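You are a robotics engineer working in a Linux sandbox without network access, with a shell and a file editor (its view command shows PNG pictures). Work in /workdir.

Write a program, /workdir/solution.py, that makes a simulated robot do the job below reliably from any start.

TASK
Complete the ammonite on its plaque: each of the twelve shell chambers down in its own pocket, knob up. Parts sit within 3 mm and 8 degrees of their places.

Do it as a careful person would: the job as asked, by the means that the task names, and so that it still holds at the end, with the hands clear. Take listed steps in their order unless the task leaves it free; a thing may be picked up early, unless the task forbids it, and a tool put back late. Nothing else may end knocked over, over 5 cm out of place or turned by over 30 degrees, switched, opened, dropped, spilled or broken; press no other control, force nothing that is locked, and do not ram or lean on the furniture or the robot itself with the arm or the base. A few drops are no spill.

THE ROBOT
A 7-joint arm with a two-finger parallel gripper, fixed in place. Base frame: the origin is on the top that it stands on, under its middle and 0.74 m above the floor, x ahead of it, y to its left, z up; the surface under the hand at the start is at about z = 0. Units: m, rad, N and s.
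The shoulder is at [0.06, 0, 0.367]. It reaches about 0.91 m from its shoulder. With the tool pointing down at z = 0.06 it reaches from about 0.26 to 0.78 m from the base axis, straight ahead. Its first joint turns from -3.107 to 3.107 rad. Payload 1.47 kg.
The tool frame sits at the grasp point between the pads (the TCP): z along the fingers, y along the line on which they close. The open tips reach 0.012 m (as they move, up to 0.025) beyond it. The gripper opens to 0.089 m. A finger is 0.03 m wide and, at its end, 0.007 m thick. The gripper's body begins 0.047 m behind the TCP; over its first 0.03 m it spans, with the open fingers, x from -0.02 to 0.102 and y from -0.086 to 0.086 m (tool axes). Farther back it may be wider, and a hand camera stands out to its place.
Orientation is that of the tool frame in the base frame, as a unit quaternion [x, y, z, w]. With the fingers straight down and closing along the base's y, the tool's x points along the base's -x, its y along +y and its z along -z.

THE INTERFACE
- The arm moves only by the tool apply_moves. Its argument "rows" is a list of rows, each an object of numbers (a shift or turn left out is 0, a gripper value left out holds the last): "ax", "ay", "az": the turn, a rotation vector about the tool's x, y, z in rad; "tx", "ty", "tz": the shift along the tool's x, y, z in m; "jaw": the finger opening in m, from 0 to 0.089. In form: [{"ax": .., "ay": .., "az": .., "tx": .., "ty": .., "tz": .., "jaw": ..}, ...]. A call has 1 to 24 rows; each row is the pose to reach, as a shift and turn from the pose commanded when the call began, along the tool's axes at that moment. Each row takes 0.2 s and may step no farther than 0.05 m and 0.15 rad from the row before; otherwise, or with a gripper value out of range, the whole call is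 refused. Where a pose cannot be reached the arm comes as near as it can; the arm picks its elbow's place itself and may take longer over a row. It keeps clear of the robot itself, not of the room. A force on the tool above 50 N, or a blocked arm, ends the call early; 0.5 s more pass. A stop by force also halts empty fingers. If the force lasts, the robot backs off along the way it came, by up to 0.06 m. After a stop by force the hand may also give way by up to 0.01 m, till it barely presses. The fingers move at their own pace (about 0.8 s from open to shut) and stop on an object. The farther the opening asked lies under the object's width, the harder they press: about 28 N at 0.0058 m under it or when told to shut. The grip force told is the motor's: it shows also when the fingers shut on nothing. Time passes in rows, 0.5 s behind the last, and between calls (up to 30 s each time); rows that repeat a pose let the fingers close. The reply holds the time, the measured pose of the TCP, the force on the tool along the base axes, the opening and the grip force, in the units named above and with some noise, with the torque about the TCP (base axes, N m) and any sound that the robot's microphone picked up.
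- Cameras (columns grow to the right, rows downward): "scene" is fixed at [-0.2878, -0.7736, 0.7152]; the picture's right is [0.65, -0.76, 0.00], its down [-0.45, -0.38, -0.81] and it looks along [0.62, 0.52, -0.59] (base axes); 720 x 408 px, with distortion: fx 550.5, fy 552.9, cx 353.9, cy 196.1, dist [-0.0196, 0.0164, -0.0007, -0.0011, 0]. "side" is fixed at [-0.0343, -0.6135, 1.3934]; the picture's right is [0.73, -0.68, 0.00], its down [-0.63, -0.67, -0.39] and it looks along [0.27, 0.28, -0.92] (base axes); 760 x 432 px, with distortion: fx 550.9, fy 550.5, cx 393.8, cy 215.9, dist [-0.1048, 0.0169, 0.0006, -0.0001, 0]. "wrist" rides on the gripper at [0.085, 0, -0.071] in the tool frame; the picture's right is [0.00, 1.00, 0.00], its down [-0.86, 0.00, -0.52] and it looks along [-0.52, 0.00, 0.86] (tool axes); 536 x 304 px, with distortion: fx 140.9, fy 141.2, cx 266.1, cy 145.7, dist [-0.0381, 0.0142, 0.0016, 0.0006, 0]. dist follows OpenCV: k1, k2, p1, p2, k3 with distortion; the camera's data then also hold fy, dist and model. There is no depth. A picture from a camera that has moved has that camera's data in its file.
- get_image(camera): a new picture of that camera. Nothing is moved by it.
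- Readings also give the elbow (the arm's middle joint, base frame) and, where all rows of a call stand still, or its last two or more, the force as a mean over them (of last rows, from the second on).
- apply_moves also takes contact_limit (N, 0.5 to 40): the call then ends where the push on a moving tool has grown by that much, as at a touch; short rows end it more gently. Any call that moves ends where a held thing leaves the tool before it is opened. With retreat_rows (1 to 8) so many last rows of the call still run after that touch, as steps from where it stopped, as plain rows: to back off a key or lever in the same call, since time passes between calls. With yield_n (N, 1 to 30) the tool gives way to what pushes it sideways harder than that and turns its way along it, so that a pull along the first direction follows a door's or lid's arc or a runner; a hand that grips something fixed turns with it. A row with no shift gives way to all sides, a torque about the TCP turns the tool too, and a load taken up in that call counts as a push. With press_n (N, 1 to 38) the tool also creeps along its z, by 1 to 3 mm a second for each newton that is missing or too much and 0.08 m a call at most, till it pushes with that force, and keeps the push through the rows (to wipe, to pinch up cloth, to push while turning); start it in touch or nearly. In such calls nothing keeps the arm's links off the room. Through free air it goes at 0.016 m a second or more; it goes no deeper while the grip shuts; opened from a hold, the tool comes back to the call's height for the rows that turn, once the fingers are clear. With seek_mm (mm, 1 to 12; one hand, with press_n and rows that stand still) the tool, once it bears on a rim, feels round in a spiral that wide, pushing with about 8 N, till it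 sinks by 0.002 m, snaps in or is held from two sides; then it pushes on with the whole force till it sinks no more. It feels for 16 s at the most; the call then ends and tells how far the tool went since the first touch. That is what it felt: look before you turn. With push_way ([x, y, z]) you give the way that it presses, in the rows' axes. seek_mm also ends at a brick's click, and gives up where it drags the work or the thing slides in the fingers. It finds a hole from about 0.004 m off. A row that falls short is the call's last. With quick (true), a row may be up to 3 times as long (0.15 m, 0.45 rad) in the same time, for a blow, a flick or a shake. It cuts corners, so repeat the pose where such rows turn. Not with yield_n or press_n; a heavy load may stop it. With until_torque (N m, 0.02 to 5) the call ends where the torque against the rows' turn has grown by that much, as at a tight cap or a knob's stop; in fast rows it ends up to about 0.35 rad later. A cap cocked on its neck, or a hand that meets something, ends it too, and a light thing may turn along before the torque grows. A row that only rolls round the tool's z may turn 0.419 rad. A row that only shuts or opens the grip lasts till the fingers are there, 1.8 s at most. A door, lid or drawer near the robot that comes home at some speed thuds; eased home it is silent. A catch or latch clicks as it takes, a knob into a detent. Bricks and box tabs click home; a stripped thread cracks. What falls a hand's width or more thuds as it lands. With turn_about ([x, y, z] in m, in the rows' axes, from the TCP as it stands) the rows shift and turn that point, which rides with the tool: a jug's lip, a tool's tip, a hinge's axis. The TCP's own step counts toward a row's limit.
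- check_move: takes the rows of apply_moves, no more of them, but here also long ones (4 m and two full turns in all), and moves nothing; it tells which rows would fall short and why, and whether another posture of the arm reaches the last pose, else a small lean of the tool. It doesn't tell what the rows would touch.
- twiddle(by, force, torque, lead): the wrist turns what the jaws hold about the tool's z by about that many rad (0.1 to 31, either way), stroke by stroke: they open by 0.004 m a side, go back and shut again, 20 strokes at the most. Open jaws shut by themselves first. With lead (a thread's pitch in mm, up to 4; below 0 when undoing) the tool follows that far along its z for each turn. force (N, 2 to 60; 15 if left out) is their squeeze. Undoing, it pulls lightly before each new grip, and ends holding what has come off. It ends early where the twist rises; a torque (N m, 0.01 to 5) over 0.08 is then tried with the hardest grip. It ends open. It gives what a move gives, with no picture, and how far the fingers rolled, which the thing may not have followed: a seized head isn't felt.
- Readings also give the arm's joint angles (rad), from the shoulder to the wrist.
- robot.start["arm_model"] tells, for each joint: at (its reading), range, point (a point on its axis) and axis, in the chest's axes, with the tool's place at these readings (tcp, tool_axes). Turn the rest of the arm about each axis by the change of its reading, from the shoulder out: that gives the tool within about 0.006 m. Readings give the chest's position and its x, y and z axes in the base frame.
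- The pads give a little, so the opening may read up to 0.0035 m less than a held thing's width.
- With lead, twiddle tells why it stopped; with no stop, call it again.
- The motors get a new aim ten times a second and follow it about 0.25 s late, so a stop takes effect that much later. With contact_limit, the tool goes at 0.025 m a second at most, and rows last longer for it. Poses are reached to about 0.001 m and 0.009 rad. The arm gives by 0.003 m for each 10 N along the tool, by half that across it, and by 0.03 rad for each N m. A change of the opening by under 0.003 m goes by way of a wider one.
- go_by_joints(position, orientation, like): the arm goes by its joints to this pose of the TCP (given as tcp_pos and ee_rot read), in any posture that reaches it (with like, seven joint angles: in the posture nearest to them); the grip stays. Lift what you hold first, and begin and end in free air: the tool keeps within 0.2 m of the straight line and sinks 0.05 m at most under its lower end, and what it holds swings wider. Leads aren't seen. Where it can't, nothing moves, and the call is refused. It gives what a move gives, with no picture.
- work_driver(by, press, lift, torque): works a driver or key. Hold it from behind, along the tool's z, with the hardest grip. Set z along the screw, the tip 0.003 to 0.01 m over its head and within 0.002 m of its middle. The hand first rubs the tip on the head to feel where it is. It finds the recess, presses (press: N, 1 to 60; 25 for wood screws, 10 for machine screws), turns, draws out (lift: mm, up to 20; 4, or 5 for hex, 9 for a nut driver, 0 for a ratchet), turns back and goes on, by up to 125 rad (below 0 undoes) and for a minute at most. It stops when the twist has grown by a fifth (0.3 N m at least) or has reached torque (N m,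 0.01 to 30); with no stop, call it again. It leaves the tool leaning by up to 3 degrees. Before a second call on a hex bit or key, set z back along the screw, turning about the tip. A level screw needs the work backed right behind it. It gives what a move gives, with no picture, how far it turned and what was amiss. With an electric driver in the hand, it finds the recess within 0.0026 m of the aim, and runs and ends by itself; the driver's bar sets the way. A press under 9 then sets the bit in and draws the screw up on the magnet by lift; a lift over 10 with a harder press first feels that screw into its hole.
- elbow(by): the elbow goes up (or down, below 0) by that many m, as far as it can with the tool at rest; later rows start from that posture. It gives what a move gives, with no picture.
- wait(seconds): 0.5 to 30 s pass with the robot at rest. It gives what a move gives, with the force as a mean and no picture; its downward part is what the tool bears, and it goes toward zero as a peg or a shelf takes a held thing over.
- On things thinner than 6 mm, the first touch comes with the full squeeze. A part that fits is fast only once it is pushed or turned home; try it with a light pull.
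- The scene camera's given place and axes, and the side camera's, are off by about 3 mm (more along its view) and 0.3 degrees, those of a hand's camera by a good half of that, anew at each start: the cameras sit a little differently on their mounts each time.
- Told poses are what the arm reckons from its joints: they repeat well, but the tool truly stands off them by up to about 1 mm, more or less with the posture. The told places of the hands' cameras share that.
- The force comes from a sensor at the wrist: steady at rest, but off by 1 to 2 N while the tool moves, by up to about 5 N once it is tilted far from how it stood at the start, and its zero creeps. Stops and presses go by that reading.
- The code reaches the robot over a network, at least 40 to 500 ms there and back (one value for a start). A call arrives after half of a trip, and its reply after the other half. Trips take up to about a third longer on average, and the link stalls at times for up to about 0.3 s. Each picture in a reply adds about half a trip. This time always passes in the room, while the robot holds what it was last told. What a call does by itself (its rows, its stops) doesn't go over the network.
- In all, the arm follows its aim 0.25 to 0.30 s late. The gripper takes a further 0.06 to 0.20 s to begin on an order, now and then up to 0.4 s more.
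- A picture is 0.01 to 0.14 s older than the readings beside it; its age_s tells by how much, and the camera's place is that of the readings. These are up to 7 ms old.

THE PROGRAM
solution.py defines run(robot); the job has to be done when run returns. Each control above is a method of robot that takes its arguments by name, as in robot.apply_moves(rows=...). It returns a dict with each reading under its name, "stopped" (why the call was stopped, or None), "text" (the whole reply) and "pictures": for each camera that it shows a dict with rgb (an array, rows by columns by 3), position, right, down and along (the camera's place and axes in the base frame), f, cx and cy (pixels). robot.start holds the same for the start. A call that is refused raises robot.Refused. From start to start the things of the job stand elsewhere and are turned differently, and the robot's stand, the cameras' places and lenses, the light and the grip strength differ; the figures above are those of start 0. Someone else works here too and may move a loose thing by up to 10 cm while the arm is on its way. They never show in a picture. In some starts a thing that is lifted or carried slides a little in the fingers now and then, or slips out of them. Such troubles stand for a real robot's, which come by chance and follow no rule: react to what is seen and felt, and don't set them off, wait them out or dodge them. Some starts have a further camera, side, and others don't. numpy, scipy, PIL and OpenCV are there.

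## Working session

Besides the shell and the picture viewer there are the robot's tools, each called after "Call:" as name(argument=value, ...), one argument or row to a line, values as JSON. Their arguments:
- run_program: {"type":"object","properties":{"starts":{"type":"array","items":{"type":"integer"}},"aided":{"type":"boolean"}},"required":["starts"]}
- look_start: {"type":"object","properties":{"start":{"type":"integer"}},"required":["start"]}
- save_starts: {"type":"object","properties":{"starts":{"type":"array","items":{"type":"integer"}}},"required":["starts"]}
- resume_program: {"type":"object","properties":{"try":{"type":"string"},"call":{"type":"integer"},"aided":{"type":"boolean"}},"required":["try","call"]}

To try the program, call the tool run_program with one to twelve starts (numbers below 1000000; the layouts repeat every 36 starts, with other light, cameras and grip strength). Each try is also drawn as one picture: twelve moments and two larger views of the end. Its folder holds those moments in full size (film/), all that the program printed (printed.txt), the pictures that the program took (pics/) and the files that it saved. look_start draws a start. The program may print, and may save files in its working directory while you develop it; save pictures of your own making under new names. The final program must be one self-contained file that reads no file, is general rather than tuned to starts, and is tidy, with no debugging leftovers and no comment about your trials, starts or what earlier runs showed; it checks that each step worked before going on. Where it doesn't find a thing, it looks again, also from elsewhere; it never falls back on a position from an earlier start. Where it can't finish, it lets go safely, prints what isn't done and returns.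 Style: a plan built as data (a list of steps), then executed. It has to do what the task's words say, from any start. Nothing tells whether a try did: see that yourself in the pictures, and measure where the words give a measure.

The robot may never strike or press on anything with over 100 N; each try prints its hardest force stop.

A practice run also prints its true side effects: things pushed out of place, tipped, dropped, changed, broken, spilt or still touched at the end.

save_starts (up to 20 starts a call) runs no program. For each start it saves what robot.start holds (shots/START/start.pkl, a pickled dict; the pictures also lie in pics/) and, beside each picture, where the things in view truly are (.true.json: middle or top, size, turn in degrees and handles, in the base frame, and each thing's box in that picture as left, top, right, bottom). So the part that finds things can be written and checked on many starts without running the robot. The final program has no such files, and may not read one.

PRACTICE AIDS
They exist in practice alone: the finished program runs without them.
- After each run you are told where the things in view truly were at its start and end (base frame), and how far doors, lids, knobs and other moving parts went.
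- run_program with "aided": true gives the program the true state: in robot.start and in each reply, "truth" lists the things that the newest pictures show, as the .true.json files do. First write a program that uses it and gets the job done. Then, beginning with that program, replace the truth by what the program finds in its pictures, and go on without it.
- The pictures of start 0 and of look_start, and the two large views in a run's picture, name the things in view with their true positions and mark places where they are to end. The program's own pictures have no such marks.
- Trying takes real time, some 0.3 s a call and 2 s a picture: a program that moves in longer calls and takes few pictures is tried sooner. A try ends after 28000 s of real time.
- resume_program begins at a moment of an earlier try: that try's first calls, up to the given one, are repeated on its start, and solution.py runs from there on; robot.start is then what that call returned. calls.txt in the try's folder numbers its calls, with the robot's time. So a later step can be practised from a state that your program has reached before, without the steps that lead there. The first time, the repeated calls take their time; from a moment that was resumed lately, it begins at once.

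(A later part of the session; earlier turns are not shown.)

Call:
run_program(
  starts=[1443,1444,1446,1447,1448,1450,1458,1459,1463,1465,1468,1475],
)

```text
start 1443: the program ran to its end; ended at 1020 s after 619 calls; force stops 0; side effects: none; picture: runs/018_start1443/film.png
truly, at the start (base frame, m): shell chamber middle [0.505, -0.392, 0.008], turned -94.0 degrees; shell chamber middle [0.243, 0.187, 0.024], turned -20.0 degrees; shell chamber middle [0.481, -0.108, 0.019], turned 104.0 degrees; shell chamber middle [0.168, -0.603, 0.019], turned 46.0 degrees; shell chamber middle [0.182, 0.105, 0.024], turned 150.0 degrees; shell chamber middle [0.481, -0.291, 0.02], turned -126.0 degrees; shell chamber middle [0.374, 0.047, 0.024], turned 79.0 degrees; shell chamber middle [0.267, -0.547, 0.024], turned 175.0 degrees; shell chamber middle [0.186, -0.004, 0.024], turned -175.0 degrees; shell chamber middle [0.441, -0.537, 0.024], turned -116.0 degrees; shell chamber middle [0.171, -0.417, 0.024], turned -1.0 degrees; shell chamber middle [0.482, 0.009, 0.021], turned 154.0 degrees; ammonite plaque middle [0.285, -0.2, 0.02], turned -90.0 degrees; fossil project board middle [0.295, -0.2, 0.005], turned -90.0 degrees
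truly, at the end (base frame, m): shell chamber middle [0.294, -0.189, 0.038], turned -90.0 degrees; shell chamber middle [0.272, -0.18, 0.038], turned -90.0 degrees; shell chamber middle [0.243, -0.181, 0.038], turned -91.0 degrees; shell chamber middle [0.224, -0.195, 0.038], turned -90.0 degrees; shell chamber middle [0.216, -0.226, 0.038], turned -90.0 degrees; shell chamber middle [0.222, -0.258, 0.038], turned -89.0 degrees; shell chamber middle [0.243, -0.278, 0.038], turned -90.0 degrees; shell chamber middle [0.286, -0.283, 0.038], turned -90.0 degrees; shell chamber middle [0.322, -0.272, 0.038], turned -90.0 degrees; shell chamber middle [0.342, -0.239, 0.038], turned -90.0 degrees; shell chamber middle [0.342, -0.185, 0.038], turned -90.0 degrees; shell chamber middle [0.321, -0.147, 0.038], turned -90.0 degrees; ammonite plaque middle [0.285, -0.2, 0.02], turned -90.0 degrees; fossil project board middle [0.295, -0.2, 0.005], turned -90.0 degrees
All twelve chambers are in their pockets.

start 1444: the program ran to its end; ended at 909 s after 591 calls; force stops 0; side effects: none; picture: runs/018_start1444/film.png
truly, at the start (base frame, m): shell chamber middle [0.5, -0.346, 0.009], turned 86.0 degrees; shell chamber middle [0.457, 0.175, 0.024], turned -102.0 degrees; shell chamber middle [0.483, 0.089, 0.015], turned 155.0 degrees; shell chamber middle [0.356, -0.484, 0.024], turned -89.0 degrees; shell chamber middle [0.402, 0.042, 0.024], turned 72.0 degrees; shell chamber middle [0.376, -0.342, 0.024], turned 122.0 degrees; shell chamber middle [0.301, 0.218, 0.024], turned -77.0 degrees; shell chamber middle [0.299, -0.4, 0.024], turned 134.0 degrees; shell chamber middle [0.186, 0.046, 0.024], turned -175.0 degrees; shell chamber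 middle [0.495, -0.246, 0.015], turned -121.0 degrees; shell chamber middle [0.435, -0.488, 0.024], turned 56.0 degrees; shell chamber middle [0.29, 0.05, 0.024], turned -110.0 degrees; ammonite plaque middle [0.285, -0.15, 0.02], turned -90.0 degrees; fossil project board middle [0.295, -0.15, 0.005], turned -90.0 degrees
truly, at the end (base frame, m): shell chamber middle [0.293, -0.139, 0.038], turned -89.0 degrees; shell chamber middle [0.272, -0.13, 0.038], turned -90.0 degrees; shell chamber middle [0.243, -0.131, 0.038], turned -90.0 degrees; shell chamber middle [0.224, -0.145, 0.038], turned -90.0 degrees; shell chamber middle [0.217, -0.176, 0.038], turned -91.0 degrees; shell chamber middle [0.222, -0.208, 0.038], turned -90.0 degrees; shell chamber middle [0.243, -0.229, 0.038], turned -90.0 degrees; shell chamber middle [0.286, -0.234, 0.038], turned -90.0 degrees; shell chamber middle [0.322, -0.222, 0.038], turned -90.0 degrees; shell chamber middle [0.341, -0.189, 0.038], turned -90.0 degrees; shell chamber middle [0.342, -0.134, 0.038], turned -90.0 degrees; shell chamber middle [0.321, -0.097, 0.038], turned -90.0 degrees; ammonite plaque middle [0.285, -0.15, 0.02], turned -90.0 degrees; fossil project board middle [0.295, -0.15, 0.005], turned -90.0 degrees
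Chamber 10 slipped out of the fingers.
All twelve chambers are in their pockets.

start 1446: the program ran to its end; ended at 1031 s after 504 calls; force stops 0; side effects: none; picture: runs/018_start1446/film.png
truly, at the start (base frame, m): shell chamber middle [0.153, -0.442, 0.024], turned -117.0 degrees; shell chamber middle [0.377, 0.064, 0.024], turned -119.0 degrees; shell chamber middle [0.415, 0.183, 0.024], turned 138.0 degrees; shell chamber middle [0.452, -0.359, 0.024], turned -21.0 degrees; shell chamber middle [0.298, -0.025, 0.024], turned -174.0 degrees; shell chamber middle [0.454, -0.193, 0.024], turned 54.0 degrees; shell chamber middle [0.486, -0.29, 0.019], turned -4.0 degrees; shell chamber middle [0.194, -0.599, 0.021], turned 70.0 degrees; shell chamber middle [0.186, -0.004, 0.024], turned -175.0 degrees; shell chamber middle [0.336, -0.568, 0.024], turned -13.0 degrees; shell chamber middle [0.439, -0.488, 0.024], turned 20.0 degrees; shell chamber middle [0.289, 0.108, 0.024], turned -65.0 degrees
truly, at the end (base frame, m): shell chamber middle [0.294, -0.188, 0.038], turned -90.0 degrees; shell chamber middle [0.272, -0.179, 0.038], turned -89.0 degrees; shell chamber middle [0.243, -0.181, 0.038], turned -90.0 degrees; shell chamber middle [0.224, -0.195, 0.038], turned -90.0 degrees; shell chamber middle [0.216, -0.225, 0.038], turned -89.0 degrees; shell chamber middle [0.222, -0.259, 0.038], turned -90.0 degrees; shell chamber middle [0.243, -0.278, 0.038], turned -90.0 degrees; shell chamber middle [0.286, -0.284, 0.038], turned -90.0 degrees; shell chamber middle [0.322, -0.272, 0.038], turned -90.0 degrees; shell chamber middle [0.342, -0.239, 0.038], turned -91.0 degrees; shell chamber middle [0.342, -0.185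, 0.038], turned -90.0 degrees; shell chamber middle [0.322, -0.146, 0.038], turned -90.0 degrees; ammonite plaque middle [0.285, -0.2, 0.02], turned -90.0 degrees; fossil project board middle [0.295, -0.2, 0.005], turned -90.0 degrees
All twelve chambers are in their pockets.

start 1447: the program ran to its end; ended at 632 s after 432 calls; force stops 0; side effects: none; picture: runs/018_start1447/film.png
truly, at the start (base frame, m): shell chamber middle [0.166, -0.666, 0.011], turned -155.0 degrees; shell chamber middle [0.368, 0.027, 0.024], turned 105.0 degrees; shell chamber middle [0.428, -0.041, 0.024], turned -105.0 degrees; shell chamber middle [0.077, -0.348, 0.015], turned -111.0 degrees; shell chamber middle [0.254, 0.117, 0.024], turned -153.0 degrees; shell chamber middle [0.533, -0.288, 0.015], turned -94.0 degrees; shell chamber middle [0.408, 0.113, 0.024], turned -154.0 degrees; shell chamber middle [0.023, -0.47, 0.015], turned 29.0 degrees; shell chamber middle [0.186, -0.054, 0.024], turned -175.0 degrees; shell chamber middle [0.335, -0.422, 0.024], turned 80.0 degrees; shell chamber middle [0.491, -0.55, 0.019], turned 162.0 degrees; shell chamber middle [0.489, -0.147, 0.019], turned -64.0 degrees; ammonite plaque middle [0.285, -0.25, 0.02], turned -90.0 degrees; fossil project board middle [0.295, -0.25, 0.005], turned -90.0 degrees
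truly, at the end (base frame, m): shell chamber middle [0.294, -0.239, 0.038], turned -90.0 degrees; shell chamber middle [0.272, -0.23, 0.038], turned -89.0 degrees; shell chamber middle [0.243, -0.231, 0.038], turned -89.0 degrees; shell chamber middle [0.223, -0.245, 0.038], turned -89.0 degrees; shell chamber middle [0.217, -0.276, 0.038], turned -89.0 degrees; shell chamber middle [0.222, -0.309, 0.038], turned -90.0 degrees; shell chamber middle [0.243, -0.328, 0.038], turned -90.0 degrees; shell chamber middle [0.286, -0.333, 0.038], turned -90.0 degrees; shell chamber middle [0.323, -0.321, 0.038], turned -90.0 degrees; shell chamber middle [0.341, -0.289, 0.038], turned -90.0 degrees; shell chamber middle [0.342, -0.235, 0.038], turned -89.0 degrees; shell chamber middle [0.322, -0.196, 0.038], turned -90.0 degrees; ammonite plaque middle [0.285, -0.25, 0.02], turned -90.0 degrees; fossil project board middle [0.295, -0.25, 0.005], turned -90.0 degrees
All twelve chambers are in their pockets.

start 1448: the program ran to its end; ended at 672 s after 442 calls; force stops 0; side effects: none; picture: runs/018_start1448/film.png
truly, at the start (base frame, m): shell chamber middle [0.399, -0.679, 0.024], turned -145.0 degrees; shell chamber middle [0.228, 0.125, 0.009], turned -17.0 degrees; shell chamber middle [0.462, -0.156, 0.024], turned -20.0 degrees; shell chamber middle [-0.004, -0.475, 0.015], turned -111.0 degrees; shell chamber middle [0.284, 0.0, 0.024], turned 98.0 degrees; shell chamber middle [0.263, -0.472, 0.024], turned -121.0 degrees; shell chamber middle [0.428, 0.014, 0.024], turned -9.0 degrees; shell chamber middle [0.173, -0.542, 0.024], turned 14.0 degrees; shell chamber middle [0.307, 0.063, 0.024], turned -90.0 degrees; shell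 chamber middle [0.463, -0.375, 0.024], turned 29.0 degrees; shell chamber middle [0.373, -0.53, 0.024], turned -168.0 degrees; shell chamber middle [0.295, -0.109, 0.024], turned -159.0 degrees; ammonite plaque middle [0.285, -0.3, 0.02], turned -90.0 degrees; fossil project board middle [0.295, -0.3, 0.005], turned -90.0 degrees
truly, at the end (base frame, m): shell chamber middle [0.293, -0.288, 0.038], turned -90.0 degrees; shell chamber middle [0.272, -0.279, 0.038], turned -90.0 degrees; shell chamber middle [0.244, -0.281, 0.038], turned -90.0 degrees; shell chamber middle [0.224, -0.294, 0.038], turned -89.0 degrees; shell chamber middle [0.216, -0.326, 0.038], turned -90.0 degrees; shell chamber middle [0.222, -0.359, 0.038], turned -90.0 degrees; shell chamber middle [0.244, -0.379, 0.038], turned -90.0 degrees; shell chamber middle [0.286, -0.384, 0.038], turned -90.0 degrees; shell chamber middle [0.322, -0.371, 0.038], turned -89.0 degrees; shell chamber middle [0.342, -0.338, 0.038], turned -90.0 degrees; shell chamber middle [0.342, -0.285, 0.038], turned -90.0 degrees; shell chamber middle [0.322, -0.246, 0.038], turned -91.0 degrees; ammonite plaque middle [0.285, -0.3, 0.02], turned -90.0 degrees; fossil project board middle [0.295, -0.3, 0.005], turned -90.0 degrees
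Chamber 11 slipped out of the fingers.
All twelve chambers are in their pockets.

start 1450: the program ran to its end; ended at 587 s after 390 calls; force stops 0; side effects: none; picture: runs/018_start1450/film.png
truly, at the start (base frame, m): shell chamber middle [0.215, -0.654, 0.024], turned 27.0 degrees; shell chamber middle [0.381, 0.006, 0.024], turned -150.0 degrees; shell chamber middle [0.501, -0.237, 0.011], turned 25.0 degrees; shell chamber middle [0.459, -0.446, 0.024], turned -167.0 degrees; shell chamber middle [0.315, -0.149, 0.024], turned 80.0 degrees; shell chamber middle [0.448, -0.557, 0.024], turned -158.0 degrees; shell chamber middle [0.452, -0.14, 0.024], turned -40.0 degrees; shell chamber middle [0.143, -0.637, 0.024], turned 142.0 degrees; shell chamber middle [0.23, -0.134, 0.024], turned 51.0 degrees; shell chamber middle [0.292, -0.55, 0.024], turned 60.0 degrees; shell chamber middle [0.214, -0.742, 0.024], turned 70.0 degrees; shell chamber middle [0.266, 0.012, 0.024], turned -8.0 degrees; ammonite plaque middle [0.285, -0.35, 0.02], turned -90.0 degrees; fossil project board middle [0.295, -0.35, 0.005], turned -90.0 degrees
truly, at the end (base frame, m): shell chamber middle [0.294, -0.338, 0.038], turned -90.0 degrees; shell chamber middle [0.273, -0.33, 0.038], turned -89.0 degrees; shell chamber middle [0.243, -0.331, 0.038], turned -89.0 degrees; shell chamber middle [0.224, -0.345, 0.038], turned -90.0 degrees; shell chamber middle [0.216, -0.375, 0.038], turned -89.0 degrees; shell chamber middle [0.222, -0.409, 0.038], turned -90.0 degrees; shell chamber middle [0.244, -0.429, 0.038], turned -90.0 degrees; shell chamber middle [0.286, -0.434, 0.038], turned -90.0 degrees; shell chamber middle [0.322, -0.422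, 0.038], turned -90.0 degrees; shell chamber middle [0.342, -0.389, 0.038], turned -90.0 degrees; shell chamber middle [0.341, -0.335, 0.038], turned -90.0 degrees; shell chamber middle [0.322, -0.296, 0.038], turned -90.0 degrees; ammonite plaque middle [0.285, -0.35, 0.02], turned -90.0 degrees; fossil project board middle [0.295, -0.35, 0.005], turned -90.0 degrees
All twelve chambers are in their pockets.

start 1458: the program ran to its end; ended at 1150 s after 756 calls; force stops 0; side effects: none; picture: runs/018_start1458/film.png
truly, at the start (base frame, m): shell chamber middle [0.174, -0.684, 0.024], turned -95.0 degrees; shell chamber middle [0.451, -0.235, 0.024], turned -86.0 degrees; shell chamber middle [0.215, 0.076, 0.024], turned -112.0 degrees; shell chamber middle [0.115, -0.444, 0.021], turned 130.0 degrees; shell chamber middle [0.365, 0.018, 0.024], turned 143.0 degrees; shell chamber middle [0.289, -0.673, 0.024], turned 162.0 degrees; shell chamber middle [0.501, -0.017, 0.015], turned -108.0 degrees; shell chamber middle [0.485, -0.604, 0.018], turned -131.0 degrees; shell chamber middle [0.313, -0.064, 0.024], turned 74.0 degrees; shell chamber middle [0.259, -0.533, 0.024], turned 82.0 degrees; shell chamber middle [0.143, -0.53, 0.024], turned 43.0 degrees; shell chamber middle [0.407, -0.066, 0.024], turned -8.0 degrees; ammonite plaque middle [0.285, -0.3, 0.02], turned -90.0 degrees; fossil project board middle [0.295, -0.3, 0.005], turned -90.0 degrees
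truly, at the end (base frame, m): shell chamber middle [0.294, -0.289, 0.038], turned -88.0 degrees; shell chamber middle [0.272, -0.279, 0.038], turned -89.0 degrees; shell chamber middle [0.243, -0.281, 0.038], turned -91.0 degrees; shell chamber middle [0.224, -0.295, 0.038], turned -89.0 degrees; shell chamber middle [0.216, -0.326, 0.038], turned -89.0 degrees; shell chamber middle [0.222, -0.359, 0.038], turned -90.0 degrees; shell chamber middle [0.243, -0.378, 0.038], turned -90.0 degrees; shell chamber middle [0.286, -0.383, 0.038], turned -91.0 degrees; shell chamber middle [0.321, -0.371, 0.038], turned -90.0 degrees; shell chamber middle [0.342, -0.338, 0.038], turned -90.0 degrees; shell chamber middle [0.342, -0.285, 0.038], turned -89.0 degrees; shell chamber middle [0.322, -0.246, 0.038], turned -90.0 degrees; ammonite plaque middle [0.285, -0.3, 0.02], turned -90.0 degrees; fossil project board middle [0.295, -0.3, 0.005], turned -90.0 degrees
Chamber 4 slipped out of the fingers.
Chamber 4 slipped out of the fingers.
Chamber 5 slipped out of the fingers.
Could not set chamber 5: there is no sign of chambers [5].
All twelve chambers are in their pockets.

start 1459: the program ran to its end; ended at 779 s after 481 calls; force stops 0; side effects: none; picture: runs/018_start1459/film.png
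truly, at the start (base frame, m): shell chamber middle [0.095, -0.34, 0.011], turned 50.0 degrees; shell chamber middle [0.375, 0.134, 0.024], turned 133.0 degrees; shell chamber middle [0.343, 0.084, 0.024], turned -178.0 degrees; shell chamber middle [0.224, -0.506, 0.024], turned 97.0 degrees; shell chamber middle [0.24, 0.053, 0.024], turned -3.0 degrees; shell chamber middle [0.114, -0.465, 0.021], turned 43.0 degrees; shell chamber middle [0.48, -0.137, 0.02], turned 89.0 degrees; shell chamber middle [0.115, -0.571, 0.021], turned 90.0 degrees; shell chamber middle [0.305, -0.068, 0.024], turned -79.0 degrees; shell chamber middle [0.336, -0.654, 0.021], turned 20.0 degrees; shell chamber middle [0.446, -0.59, 0.024], turned -108.0 degrees; shell chamber middle [0.497, 0.001, 0.018], turned -120.0 degrees; ammonite plaque middle [0.285, -0.25, 0.02], turned -90.0 degrees; fossil project board middle [0.295, -0.25, 0.005], turned -90.0 degrees
truly, at the end (base frame, m): shell chamber middle [0.293, -0.239, 0.038], turned -90.0 degrees; shell chamber middle [0.272, -0.23, 0.038], turned -91.0 degrees; shell chamber middle [0.244, -0.231, 0.038], turned -90.0 degrees; shell chamber middle [0.224, -0.245, 0.038], turned -90.0 degrees; shell chamber middle [0.216, -0.276, 0.038], turned -90.0 degrees; shell chamber middle [0.222, -0.309, 0.038], turned -90.0 degrees; shell chamber middle [0.243, -0.329, 0.038], turned -90.0 degrees; shell chamber middle [0.286, -0.333, 0.038], turned -91.0 degrees; shell chamber middle [0.322, -0.321, 0.038], turned -90.0 degrees; shell chamber middle [0.342, -0.289, 0.038], turned -90.0 degrees; shell chamber middle [0.342, -0.235, 0.038], turned -90.0 degrees; shell chamber middle [0.321, -0.196, 0.038], turned -90.0 degrees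; ammonite plaque middle [0.285, -0.25, 0.02], turned -90.0 degrees; fossil project board middle [0.295, -0.25, 0.005], turned -90.0 degrees
All twelve chambers are in their pockets.

start 1463: the program ran to its end; ended at 631 s after 375 calls; force stops 0; side effects: none; picture: runs/018_start1463/film.png
truly, at the start (base frame, m): shell chamber middle [0.466, -0.39, 0.024], turned -171.0 degrees; shell chamber middle [0.485, -0.178, 0.015], turned -130.0 degrees; shell chamber middle [0.443, 0.049, 0.024], turned -136.0 degrees; shell chamber middle [0.5, -0.315, 0.013], turned 94.0 degrees; shell chamber middle [0.374, 0.025, 0.024], turned 105.0 degrees; shell chamber middle [0.543, -0.252, 0.015], turned 33.0 degrees; shell chamber middle [0.452, -0.094, 0.024], turned 12.0 degrees; shell chamber middle [0.203, -0.61, 0.024], turned -9.0 degrees; shell chamber middle [0.186, -0.054, 0.024], turned -175.0 degrees; shell chamber middle [0.417, -0.466, 0.024], turned 48.0 degrees; shell chamber middle [0.421, -0.573, 0.024], turned 50.0 degrees; shell chamber middle [0.337, 0.118, 0.024], turned -89.0 degrees; orange t-shirt middle [0.36, 0.273, 0.022], its own corners (two of the hem, then the upper outer ends) [[0.337, 0.324, 0.003], [0.366, 0.269, 0.002], [0.298, 0.241, 0.001], [0.475, 0.317, 0.002]], the middle of its top edge [0.395, 0.228, 0.002], 22% lying open; ammonite plaque middle [0.285, -0.25, 0.02], turned -90.0 degrees
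truly, at the end (base frame, m): shell chamber middle [0.294, -0.238, 0.038], turned -89.0 degrees; shell chamber middle [0.272, -0.229, 0.038], turned -90.0 degrees; shell chamber middle [0.244, -0.231, 0.038], turned -91.0 degrees; shell chamber middle [0.224, -0.245, 0.038], turned -90.0 degrees; shell chamber middle [0.216, -0.276, 0.038], turned -90.0 degrees; shell chamber middle [0.222, -0.308, 0.038], turned -91.0 degrees; shell chamber middle [0.244, -0.329, 0.038], turned -89.0 degrees; shell chamber middle [0.285, -0.333, 0.038], turned -90.0 degrees; shell chamber middle [0.323, -0.321, 0.038], turned -90.0 degrees; shell chamber middle [0.342, -0.289, 0.038], turned -90.0 degrees; shell chamber middle [0.342, -0.235, 0.038], turned -90.0 degrees; shell chamber middle [0.322, -0.196, 0.037], turned -90.0 degrees; ammonite plaque middle [0.285, -0.25, 0.02], turned -90.0 degrees; fossil project board middle [0.295, -0.25, 0.005], turned -90.0 degrees
All twelve chambers are in their pockets.

start 1465: the program ran to its end; ended at 877 s after 435 calls; force stops 0; side effects: none; picture: runs/018_start1465/film.png
truly, at the start (base frame, m): shell chamber middle [0.193, -0.306, 0.024], turned -89.0 degrees; shell chamber middle [0.607, -0.455, 0.024], turned -175.0 degrees; shell chamber middle [0.698, -0.462, 0.024], turned -79.0 degrees; shell chamber middle [0.265, -0.461, 0.024], turned -18.0 degrees; shell chamber middle [0.754, -0.182, 0.024], turned 60.0 degrees; shell chamber middle [0.066, -0.385, 0.024], turned 98.0 degrees; shell chamber middle [0.682, -0.32, 0.024], turned 1.0 degrees; shell chamber middle [0.103, -0.283, 0.024], turned -7.0 degrees; shell chamber middle [0.633, -0.228, 0.024], turned 41.0 degrees; shell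 chamber middle [0.258, -0.31, 0.024], turned -30.0 degrees; shell chamber middle [0.402, -0.472, 0.022], turned -16.0 degrees; shell chamber middle [0.798, -0.29, 0.024], turned 40.0 degrees; ammonite plaque middle [0.45, -0.285, 0.02], turned 180.0 degrees; fossil project board middle [0.45, -0.295, 0.005], turned 180.0 degrees
truly, at the end (base frame, m): shell chamber middle [0.461, -0.294, 0.038], turned -180.0 degrees; shell chamber middle [0.47, -0.272, 0.038], turned -180.0 degrees; shell chamber middle [0.469, -0.244, 0.038], turned -180.0 degrees; shell chamber middle [0.455, -0.224, 0.038], turned -179.0 degrees; shell chamber middle [0.424, -0.216, 0.038], turned -180.0 degrees; shell chamber middle [0.392, -0.222, 0.038], turned -180.0 degrees; shell chamber middle [0.371, -0.243, 0.038], turned -180.0 degrees; shell chamber middle [0.367, -0.286, 0.038], turned 180.0 degrees; shell chamber middle [0.378, -0.322, 0.038], turned -180.0 degrees; shell chamber middle [0.411, -0.341, 0.038], turned 180.0 degrees; shell chamber middle [0.466, -0.342, 0.038], turned -180.0 degrees; shell chamber middle [0.504, -0.322, 0.038], turned -180.0 degrees; ammonite plaque middle [0.45, -0.285, 0.02], turned -180.0 degrees; fossil project board middle [0.45, -0.295, 0.005], turned -180.0 degrees
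All twelve chambers are in their pockets.

start 1468: the program ran to its end; ended at 896 s after 570 calls; force stops 0; side effects: none; picture: runs/018_start1468/film.png
truly, at the start (base frame, m): shell chamber middle [0.729, 0.255, 0.024], turned -116.0 degrees; shell chamber middle [-0.07, 0.242, 0.013], turned 76.0 degrees; shell chamber middle [0.416, 0.442, 0.024], turned -99.0 degrees; shell chamber middle [0.563, 0.478, 0.019], turned -20.0 degrees; shell chamber middle [0.157, 0.275, 0.024], turned 60.0 degrees; shell chamber middle [0.571, 0.362, 0.024], turned 98.0 degrees; shell chamber middle [0.11, 0.423, 0.024], turned 43.0 degrees; shell chamber middle [0.755, 0.335, 0.02], turned -159.0 degrees; shell chamber middle [0.424, 0.066, 0.015], turned 23.0 degrees; shell chamber middle [0.583, 0.138, 0.024], turned -1.0 degrees; shell chamber middle [0.666, 0.265, 0.024], turned 87.0 degrees; shell chamber middle [0.019, 0.312, 0.024], turned -82.0 degrees; ammonite plaque middle [0.35, 0.285, 0.02], turned 0.0 degrees; fossil project board middle [0.35, 0.295, 0.005], turned 0.0 degrees
truly, at the end (base frame, m): shell chamber middle [0.339, 0.293, 0.038], turned 0.0 degrees; shell chamber middle [0.329, 0.272, 0.038], turned 1.0 degrees; shell chamber middle [0.331, 0.243, 0.038], turned -1.0 degrees; shell chamber middle [0.345, 0.224, 0.038], turned 0.0 degrees; shell chamber middle [0.376, 0.217, 0.038], turned 0.0 degrees; shell chamber middle [0.409, 0.222, 0.038], turned 0.0 degrees; shell chamber middle [0.429, 0.243, 0.038], turned 0.0 degrees; shell chamber middle [0.434, 0.286, 0.038], turned 0.0 degrees; shell chamber middle [0.422, 0.322, 0.038], turned 0.0 degrees; shell chamber middle [0.389, 0.341, 0.038], turned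 0.0 degrees; shell chamber middle [0.335, 0.342, 0.038], turned 0.0 degrees; shell chamber middle [0.297, 0.321, 0.038], turned 0.0 degrees; ammonite plaque middle [0.35, 0.285, 0.02], turned 0.0 degrees; fossil project board middle [0.35, 0.295, 0.005], turned 0.0 degrees
Chamber 2 slipped out of the fingers.
Chamber 2 slipped out of the fingers.
All twelve chambers are in their pockets.

start 1475: the program ran to its end; ended at 623 s after 398 calls; force stops 0; side effects: none; picture: runs/018_start1475/film.png
truly, at the start (base frame, m): shell chamber middle [0.267, -0.624, 0.024], turned 50.0 degrees; shell chamber middle [0.451, -0.171, 0.024], turned 22.0 degrees; shell chamber middle [0.462, -0.093, 0.024], turned 174.0 degrees; shell chamber middle [0.235, -0.432, 0.024], turned 139.0 degrees; shell chamber middle [0.182, 0.054, 0.024], turned 150.0 degrees; shell chamber middle [0.302, -0.453, 0.024], turned 7.0 degrees; shell chamber middle [0.514, 0.002, 0.015], turned -136.0 degrees; shell chamber middle [0.433, -0.432, 0.024], turned -48.0 degrees; shell chamber middle [0.186, -0.054, 0.024], turned -175.0 degrees; shell chamber middle [0.052, -0.347, 0.015], turned 62.0 degrees; shell chamber middle [0.482, -0.535, 0.02], turned -77.0 degrees; shell chamber middle [0.319, 0.056, 0.024], turned 75.0 degrees; ammonite plaque middle [0.285, -0.25, 0.02], turned -90.0 degrees; fossil project board middle [0.295, -0.25, 0.005], turned -90.0 degrees
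truly, at the end (base frame, m): shell chamber middle [0.293, -0.238, 0.038], turned -90.0 degrees; shell chamber middle [0.272, -0.229, 0.038], turned -90.0 degrees; shell chamber middle [0.243, -0.23, 0.038], turned -91.0 degrees; shell chamber middle [0.223, -0.245, 0.038], turned -89.0 degrees; shell chamber middle [0.216, -0.276, 0.038], turned -90.0 degrees; shell chamber middle [0.222, -0.309, 0.038], turned -90.0 degrees; shell chamber middle [0.243, -0.329, 0.038], turned -90.0 degrees; shell chamber middle [0.285, -0.333, 0.038], turned -90.0 degrees; shell chamber middle [0.322, -0.322, 0.038], turned -90.0 degrees; shell chamber middle [0.341, -0.289, 0.038], turned -90.0 degrees; shell chamber middle [0.341, -0.235, 0.038], turned -89.0 degrees; shell chamber middle [0.322, -0.197, 0.038], turned -90.0 degrees; ammonite plaque middle [0.285, -0.25, 0.02], turned -90.0 degrees; fossil project board middle [0.295, -0.25, 0.005], turned -90.0 degrees
All twelve chambers are in their pockets.
```

View /workdir/runs/018_start1458/film.png

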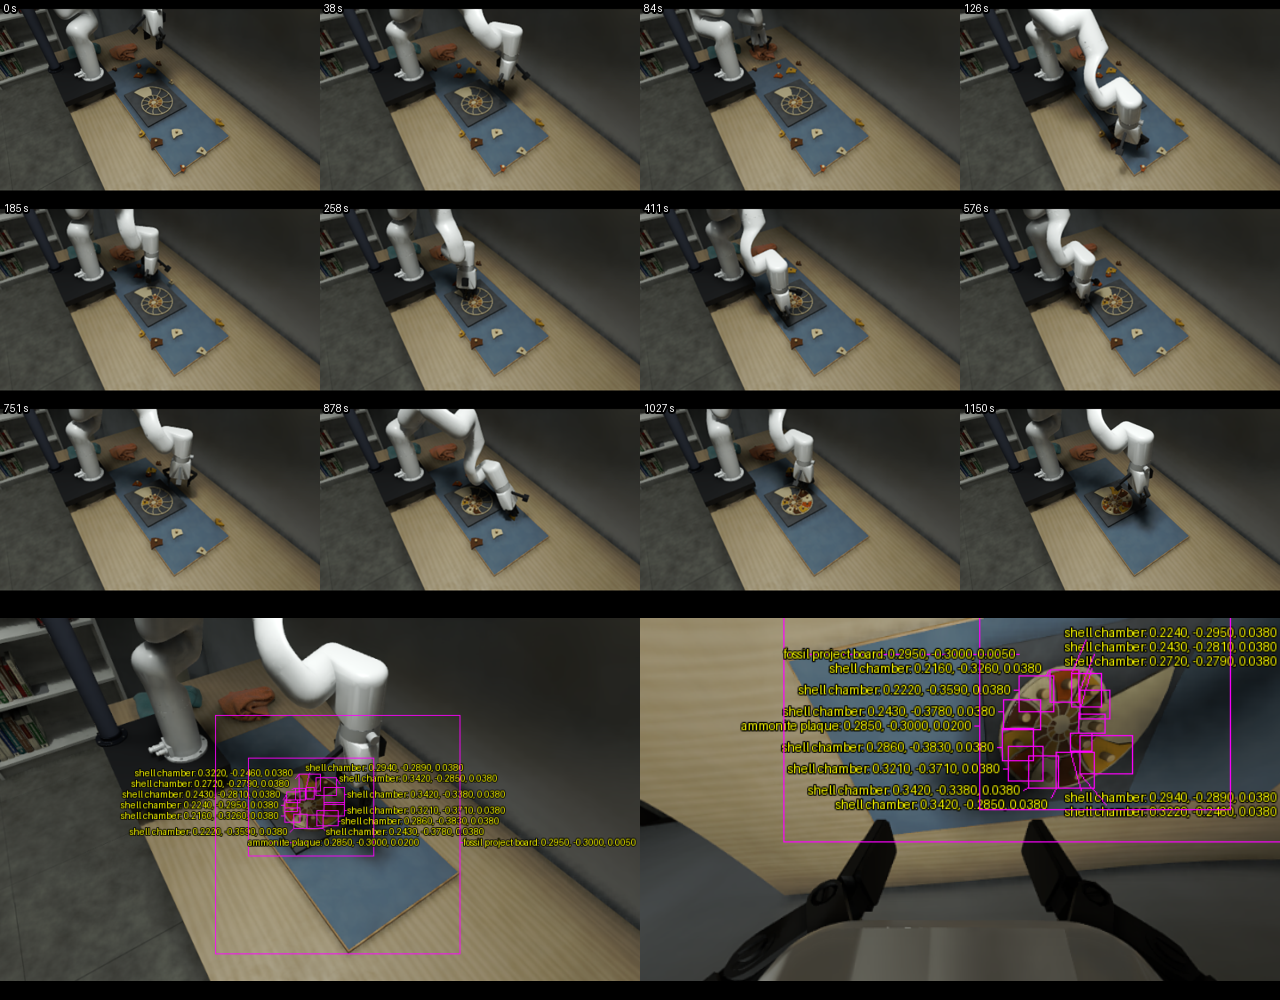

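View /workdir/runs/018_start1468/film.png

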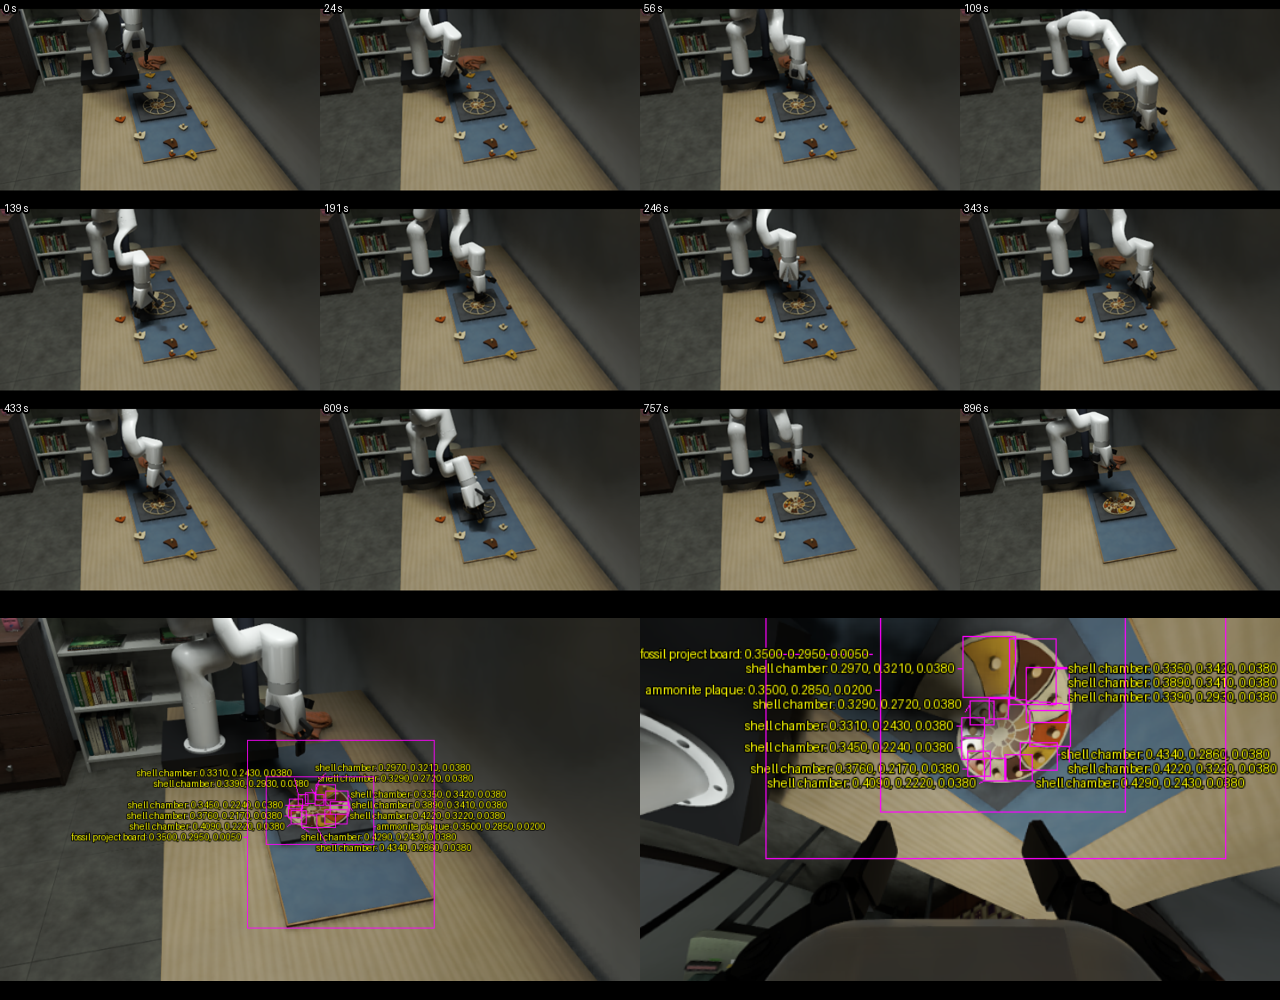

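```bash
cd /workdir; cmp solution.py dev/final_v2.py && echo same; for d in runs/017_* runs/018_*; do echo "== $d: $(tr '\n' '|' < $d/printed.txt)"; done; echo; grep -nE "open\(|pickle|imwrite|truth|TODO|debug|\.load\(" solution.py; echo "grep done"; grep -n "print(" solution.py
```

```text
same
== runs/017_start1100: All twelve chambers are in their pockets.|
== runs/017_start1101: All twelve chambers are in their pockets.|
== runs/017_start1102: All twelve chambers are in their pockets.|
== runs/017_start1104: Chamber 3 did not go in and was put aside for a new grip.|Chamber 6 slipped out of the fingers.|Chamber 12 slipped out of the fingers.|All twelve chambers are in their pockets.|
== runs/017_start1106: All twelve chambers are in their pockets.|
== runs/017_start1107: All twelve chambers are in their pockets.|
== runs/017_start1109: Chamber 1 slipped out of the fingers.|Chamber 11 slipped out of the fingers.|All twelve chambers are in their pockets.|
== runs/017_start1110: Chamber 2 did not go in and was put aside for a new grip.|All twelve chambers are in their pockets.|
== runs/017_start1111: All twelve chambers are in their pockets.|
== runs/017_start1112: All twelve chambers are in their pockets.|
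== runs/017_start1113: All twelve chambers are in their pockets.|
== runs/017_start1114: Chamber 12 slipped out of the fingers.|All twelve chambers are in their pockets.|
== runs/018_start1443: All twelve chambers are in their pockets.|
== runs/018_start1444: Chamber 10 slipped out of the fingers.|All twelve chambers are in their pockets.|
== runs/018_start1446: All twelve chambers are in their pockets.|
== runs/018_start1447: All twelve chambers are in their pockets.|
== runs/018_start1448: Chamber 11 slipped out of the fingers.|All twelve chambers are in their pockets.|
== runs/018_start1450: All twelve chambers are in their pockets.|
== runs/018_start1458: Chamber 4 slipped out of the fingers.|Chamber 4 slipped out of the fingers.|Chamber 5 slipped out of the fingers.|Could not set chamber 5: there is no sign of chambers [5].|All twelve chambers are in their pockets.|
== runs/018_start1459: All twelve chambers are in their pockets.|
== runs/018_start1463: All twelve chambers are in their pockets.|
== runs/018_start1465: All twelve chambers are in their pockets.|
== runs/018_start1468: Chamber 2 slipped out of the fingers.|Chamber 2 slipped out of the fingers.|All twelve chambers are in their pockets.|
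== runs/018_start1475: All twelve chambers are in their pockets.|

grep done
1656:                    print(f"Chamber {grip.index + 1} did not go in and was put aside for a new grip.")
1663:            print(f"Chamber {grip.index + 1} slipped out of the fingers.")
1736:            print(f"Could not {name}: {trouble}.")
1758:        print(f"Not done: chambers {missing} are not in their pockets.")
1760:        print("All twelve chambers are in their pockets.")
```

```bash
cd /workdir; for s in $(ls -d runs/017_* runs/018_* | sed 's/.*start//'); do n=$(ls -d runs/*_start$s runs/*_start${s}_* shots/$s 2>/dev/null | wc -l); echo -n "$s:$n "; done; echo; cat runs/017_*/printed.txt runs/018_*/printed.txt | grep -c slipped; grep -l slipped runs/017_*/printed.txt runs/018_*/printed.txt | wc -l; sed -n 1715,1760p solution.py
```

```text
1100:1 1101:1 1102:1 1104:1 1106:1 1107:1 1109:1 1110:1 1111:1 1112:1 1113:1 1114:1 1443:1 1444:1 1446:1 1447:1 1448:1 1450:1 1458:1 1459:1 1463:1 1465:1 1468:1 1475:1 
12
7
    def stand_back(self):
        radius, bearing, _, _, _, twist = self.arm.stance()
        self.arm.rise(self.room.top + 0.012)
        self.arm.stand_off(self.room, [radius, bearing, 0.22, 0, 0, twist])

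    def free_hand(self):
        """Puts a held chamber aside or, failing that, down where the hand is."""
        arm = self.arm
        with contextlib.suppress(Trouble, self.robot.Refused):
            self.put_aside()
        with contextlib.suppress(Trouble, self.robot.Refused):
            if arm.carrying:
                arm.line(raised(arm.tool, -arm.tool[2, 3]), step=0.003, contact_limit=TOUCH)
                self.let_go(self.grip.bite.opening)
        self.room.loose.pop(self.grip.index, None)

    def attempt(self, name, step, *arguments):
        """Does one step; however that fails, says why and leaves the hand empty for the next."""
        try:
            step(self, *arguments)
        except Exception as trouble:
            print(f"Could not {name}: {trouble}.")
            if self.arm.carrying:
                self.free_hand()


PLAN = [
    ("find the plaque", Job.find_plaque),
    ("find the chambers", Job.find_chambers),
    *[(f"set chamber {index + 1}", Job.set_chamber, index) for index in range(COUNT)],
    *[("finish up", Job.finish_up), ("check the shell", Job.check_shell)] * 3,
    ("stand back", Job.stand_back),
]


def run(robot):
    job = Job(robot)
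    for step in PLAN:
        job.attempt(*step)
        if job.room is None:
            break
    missing = [index + 1 for index in range(COUNT) if job.room is None or index not in job.room.seated]
    if missing:
        print(f"Not done: chambers {missing} are not in their pockets.")
    else:
        print("All twelve chambers are in their pockets.")
```

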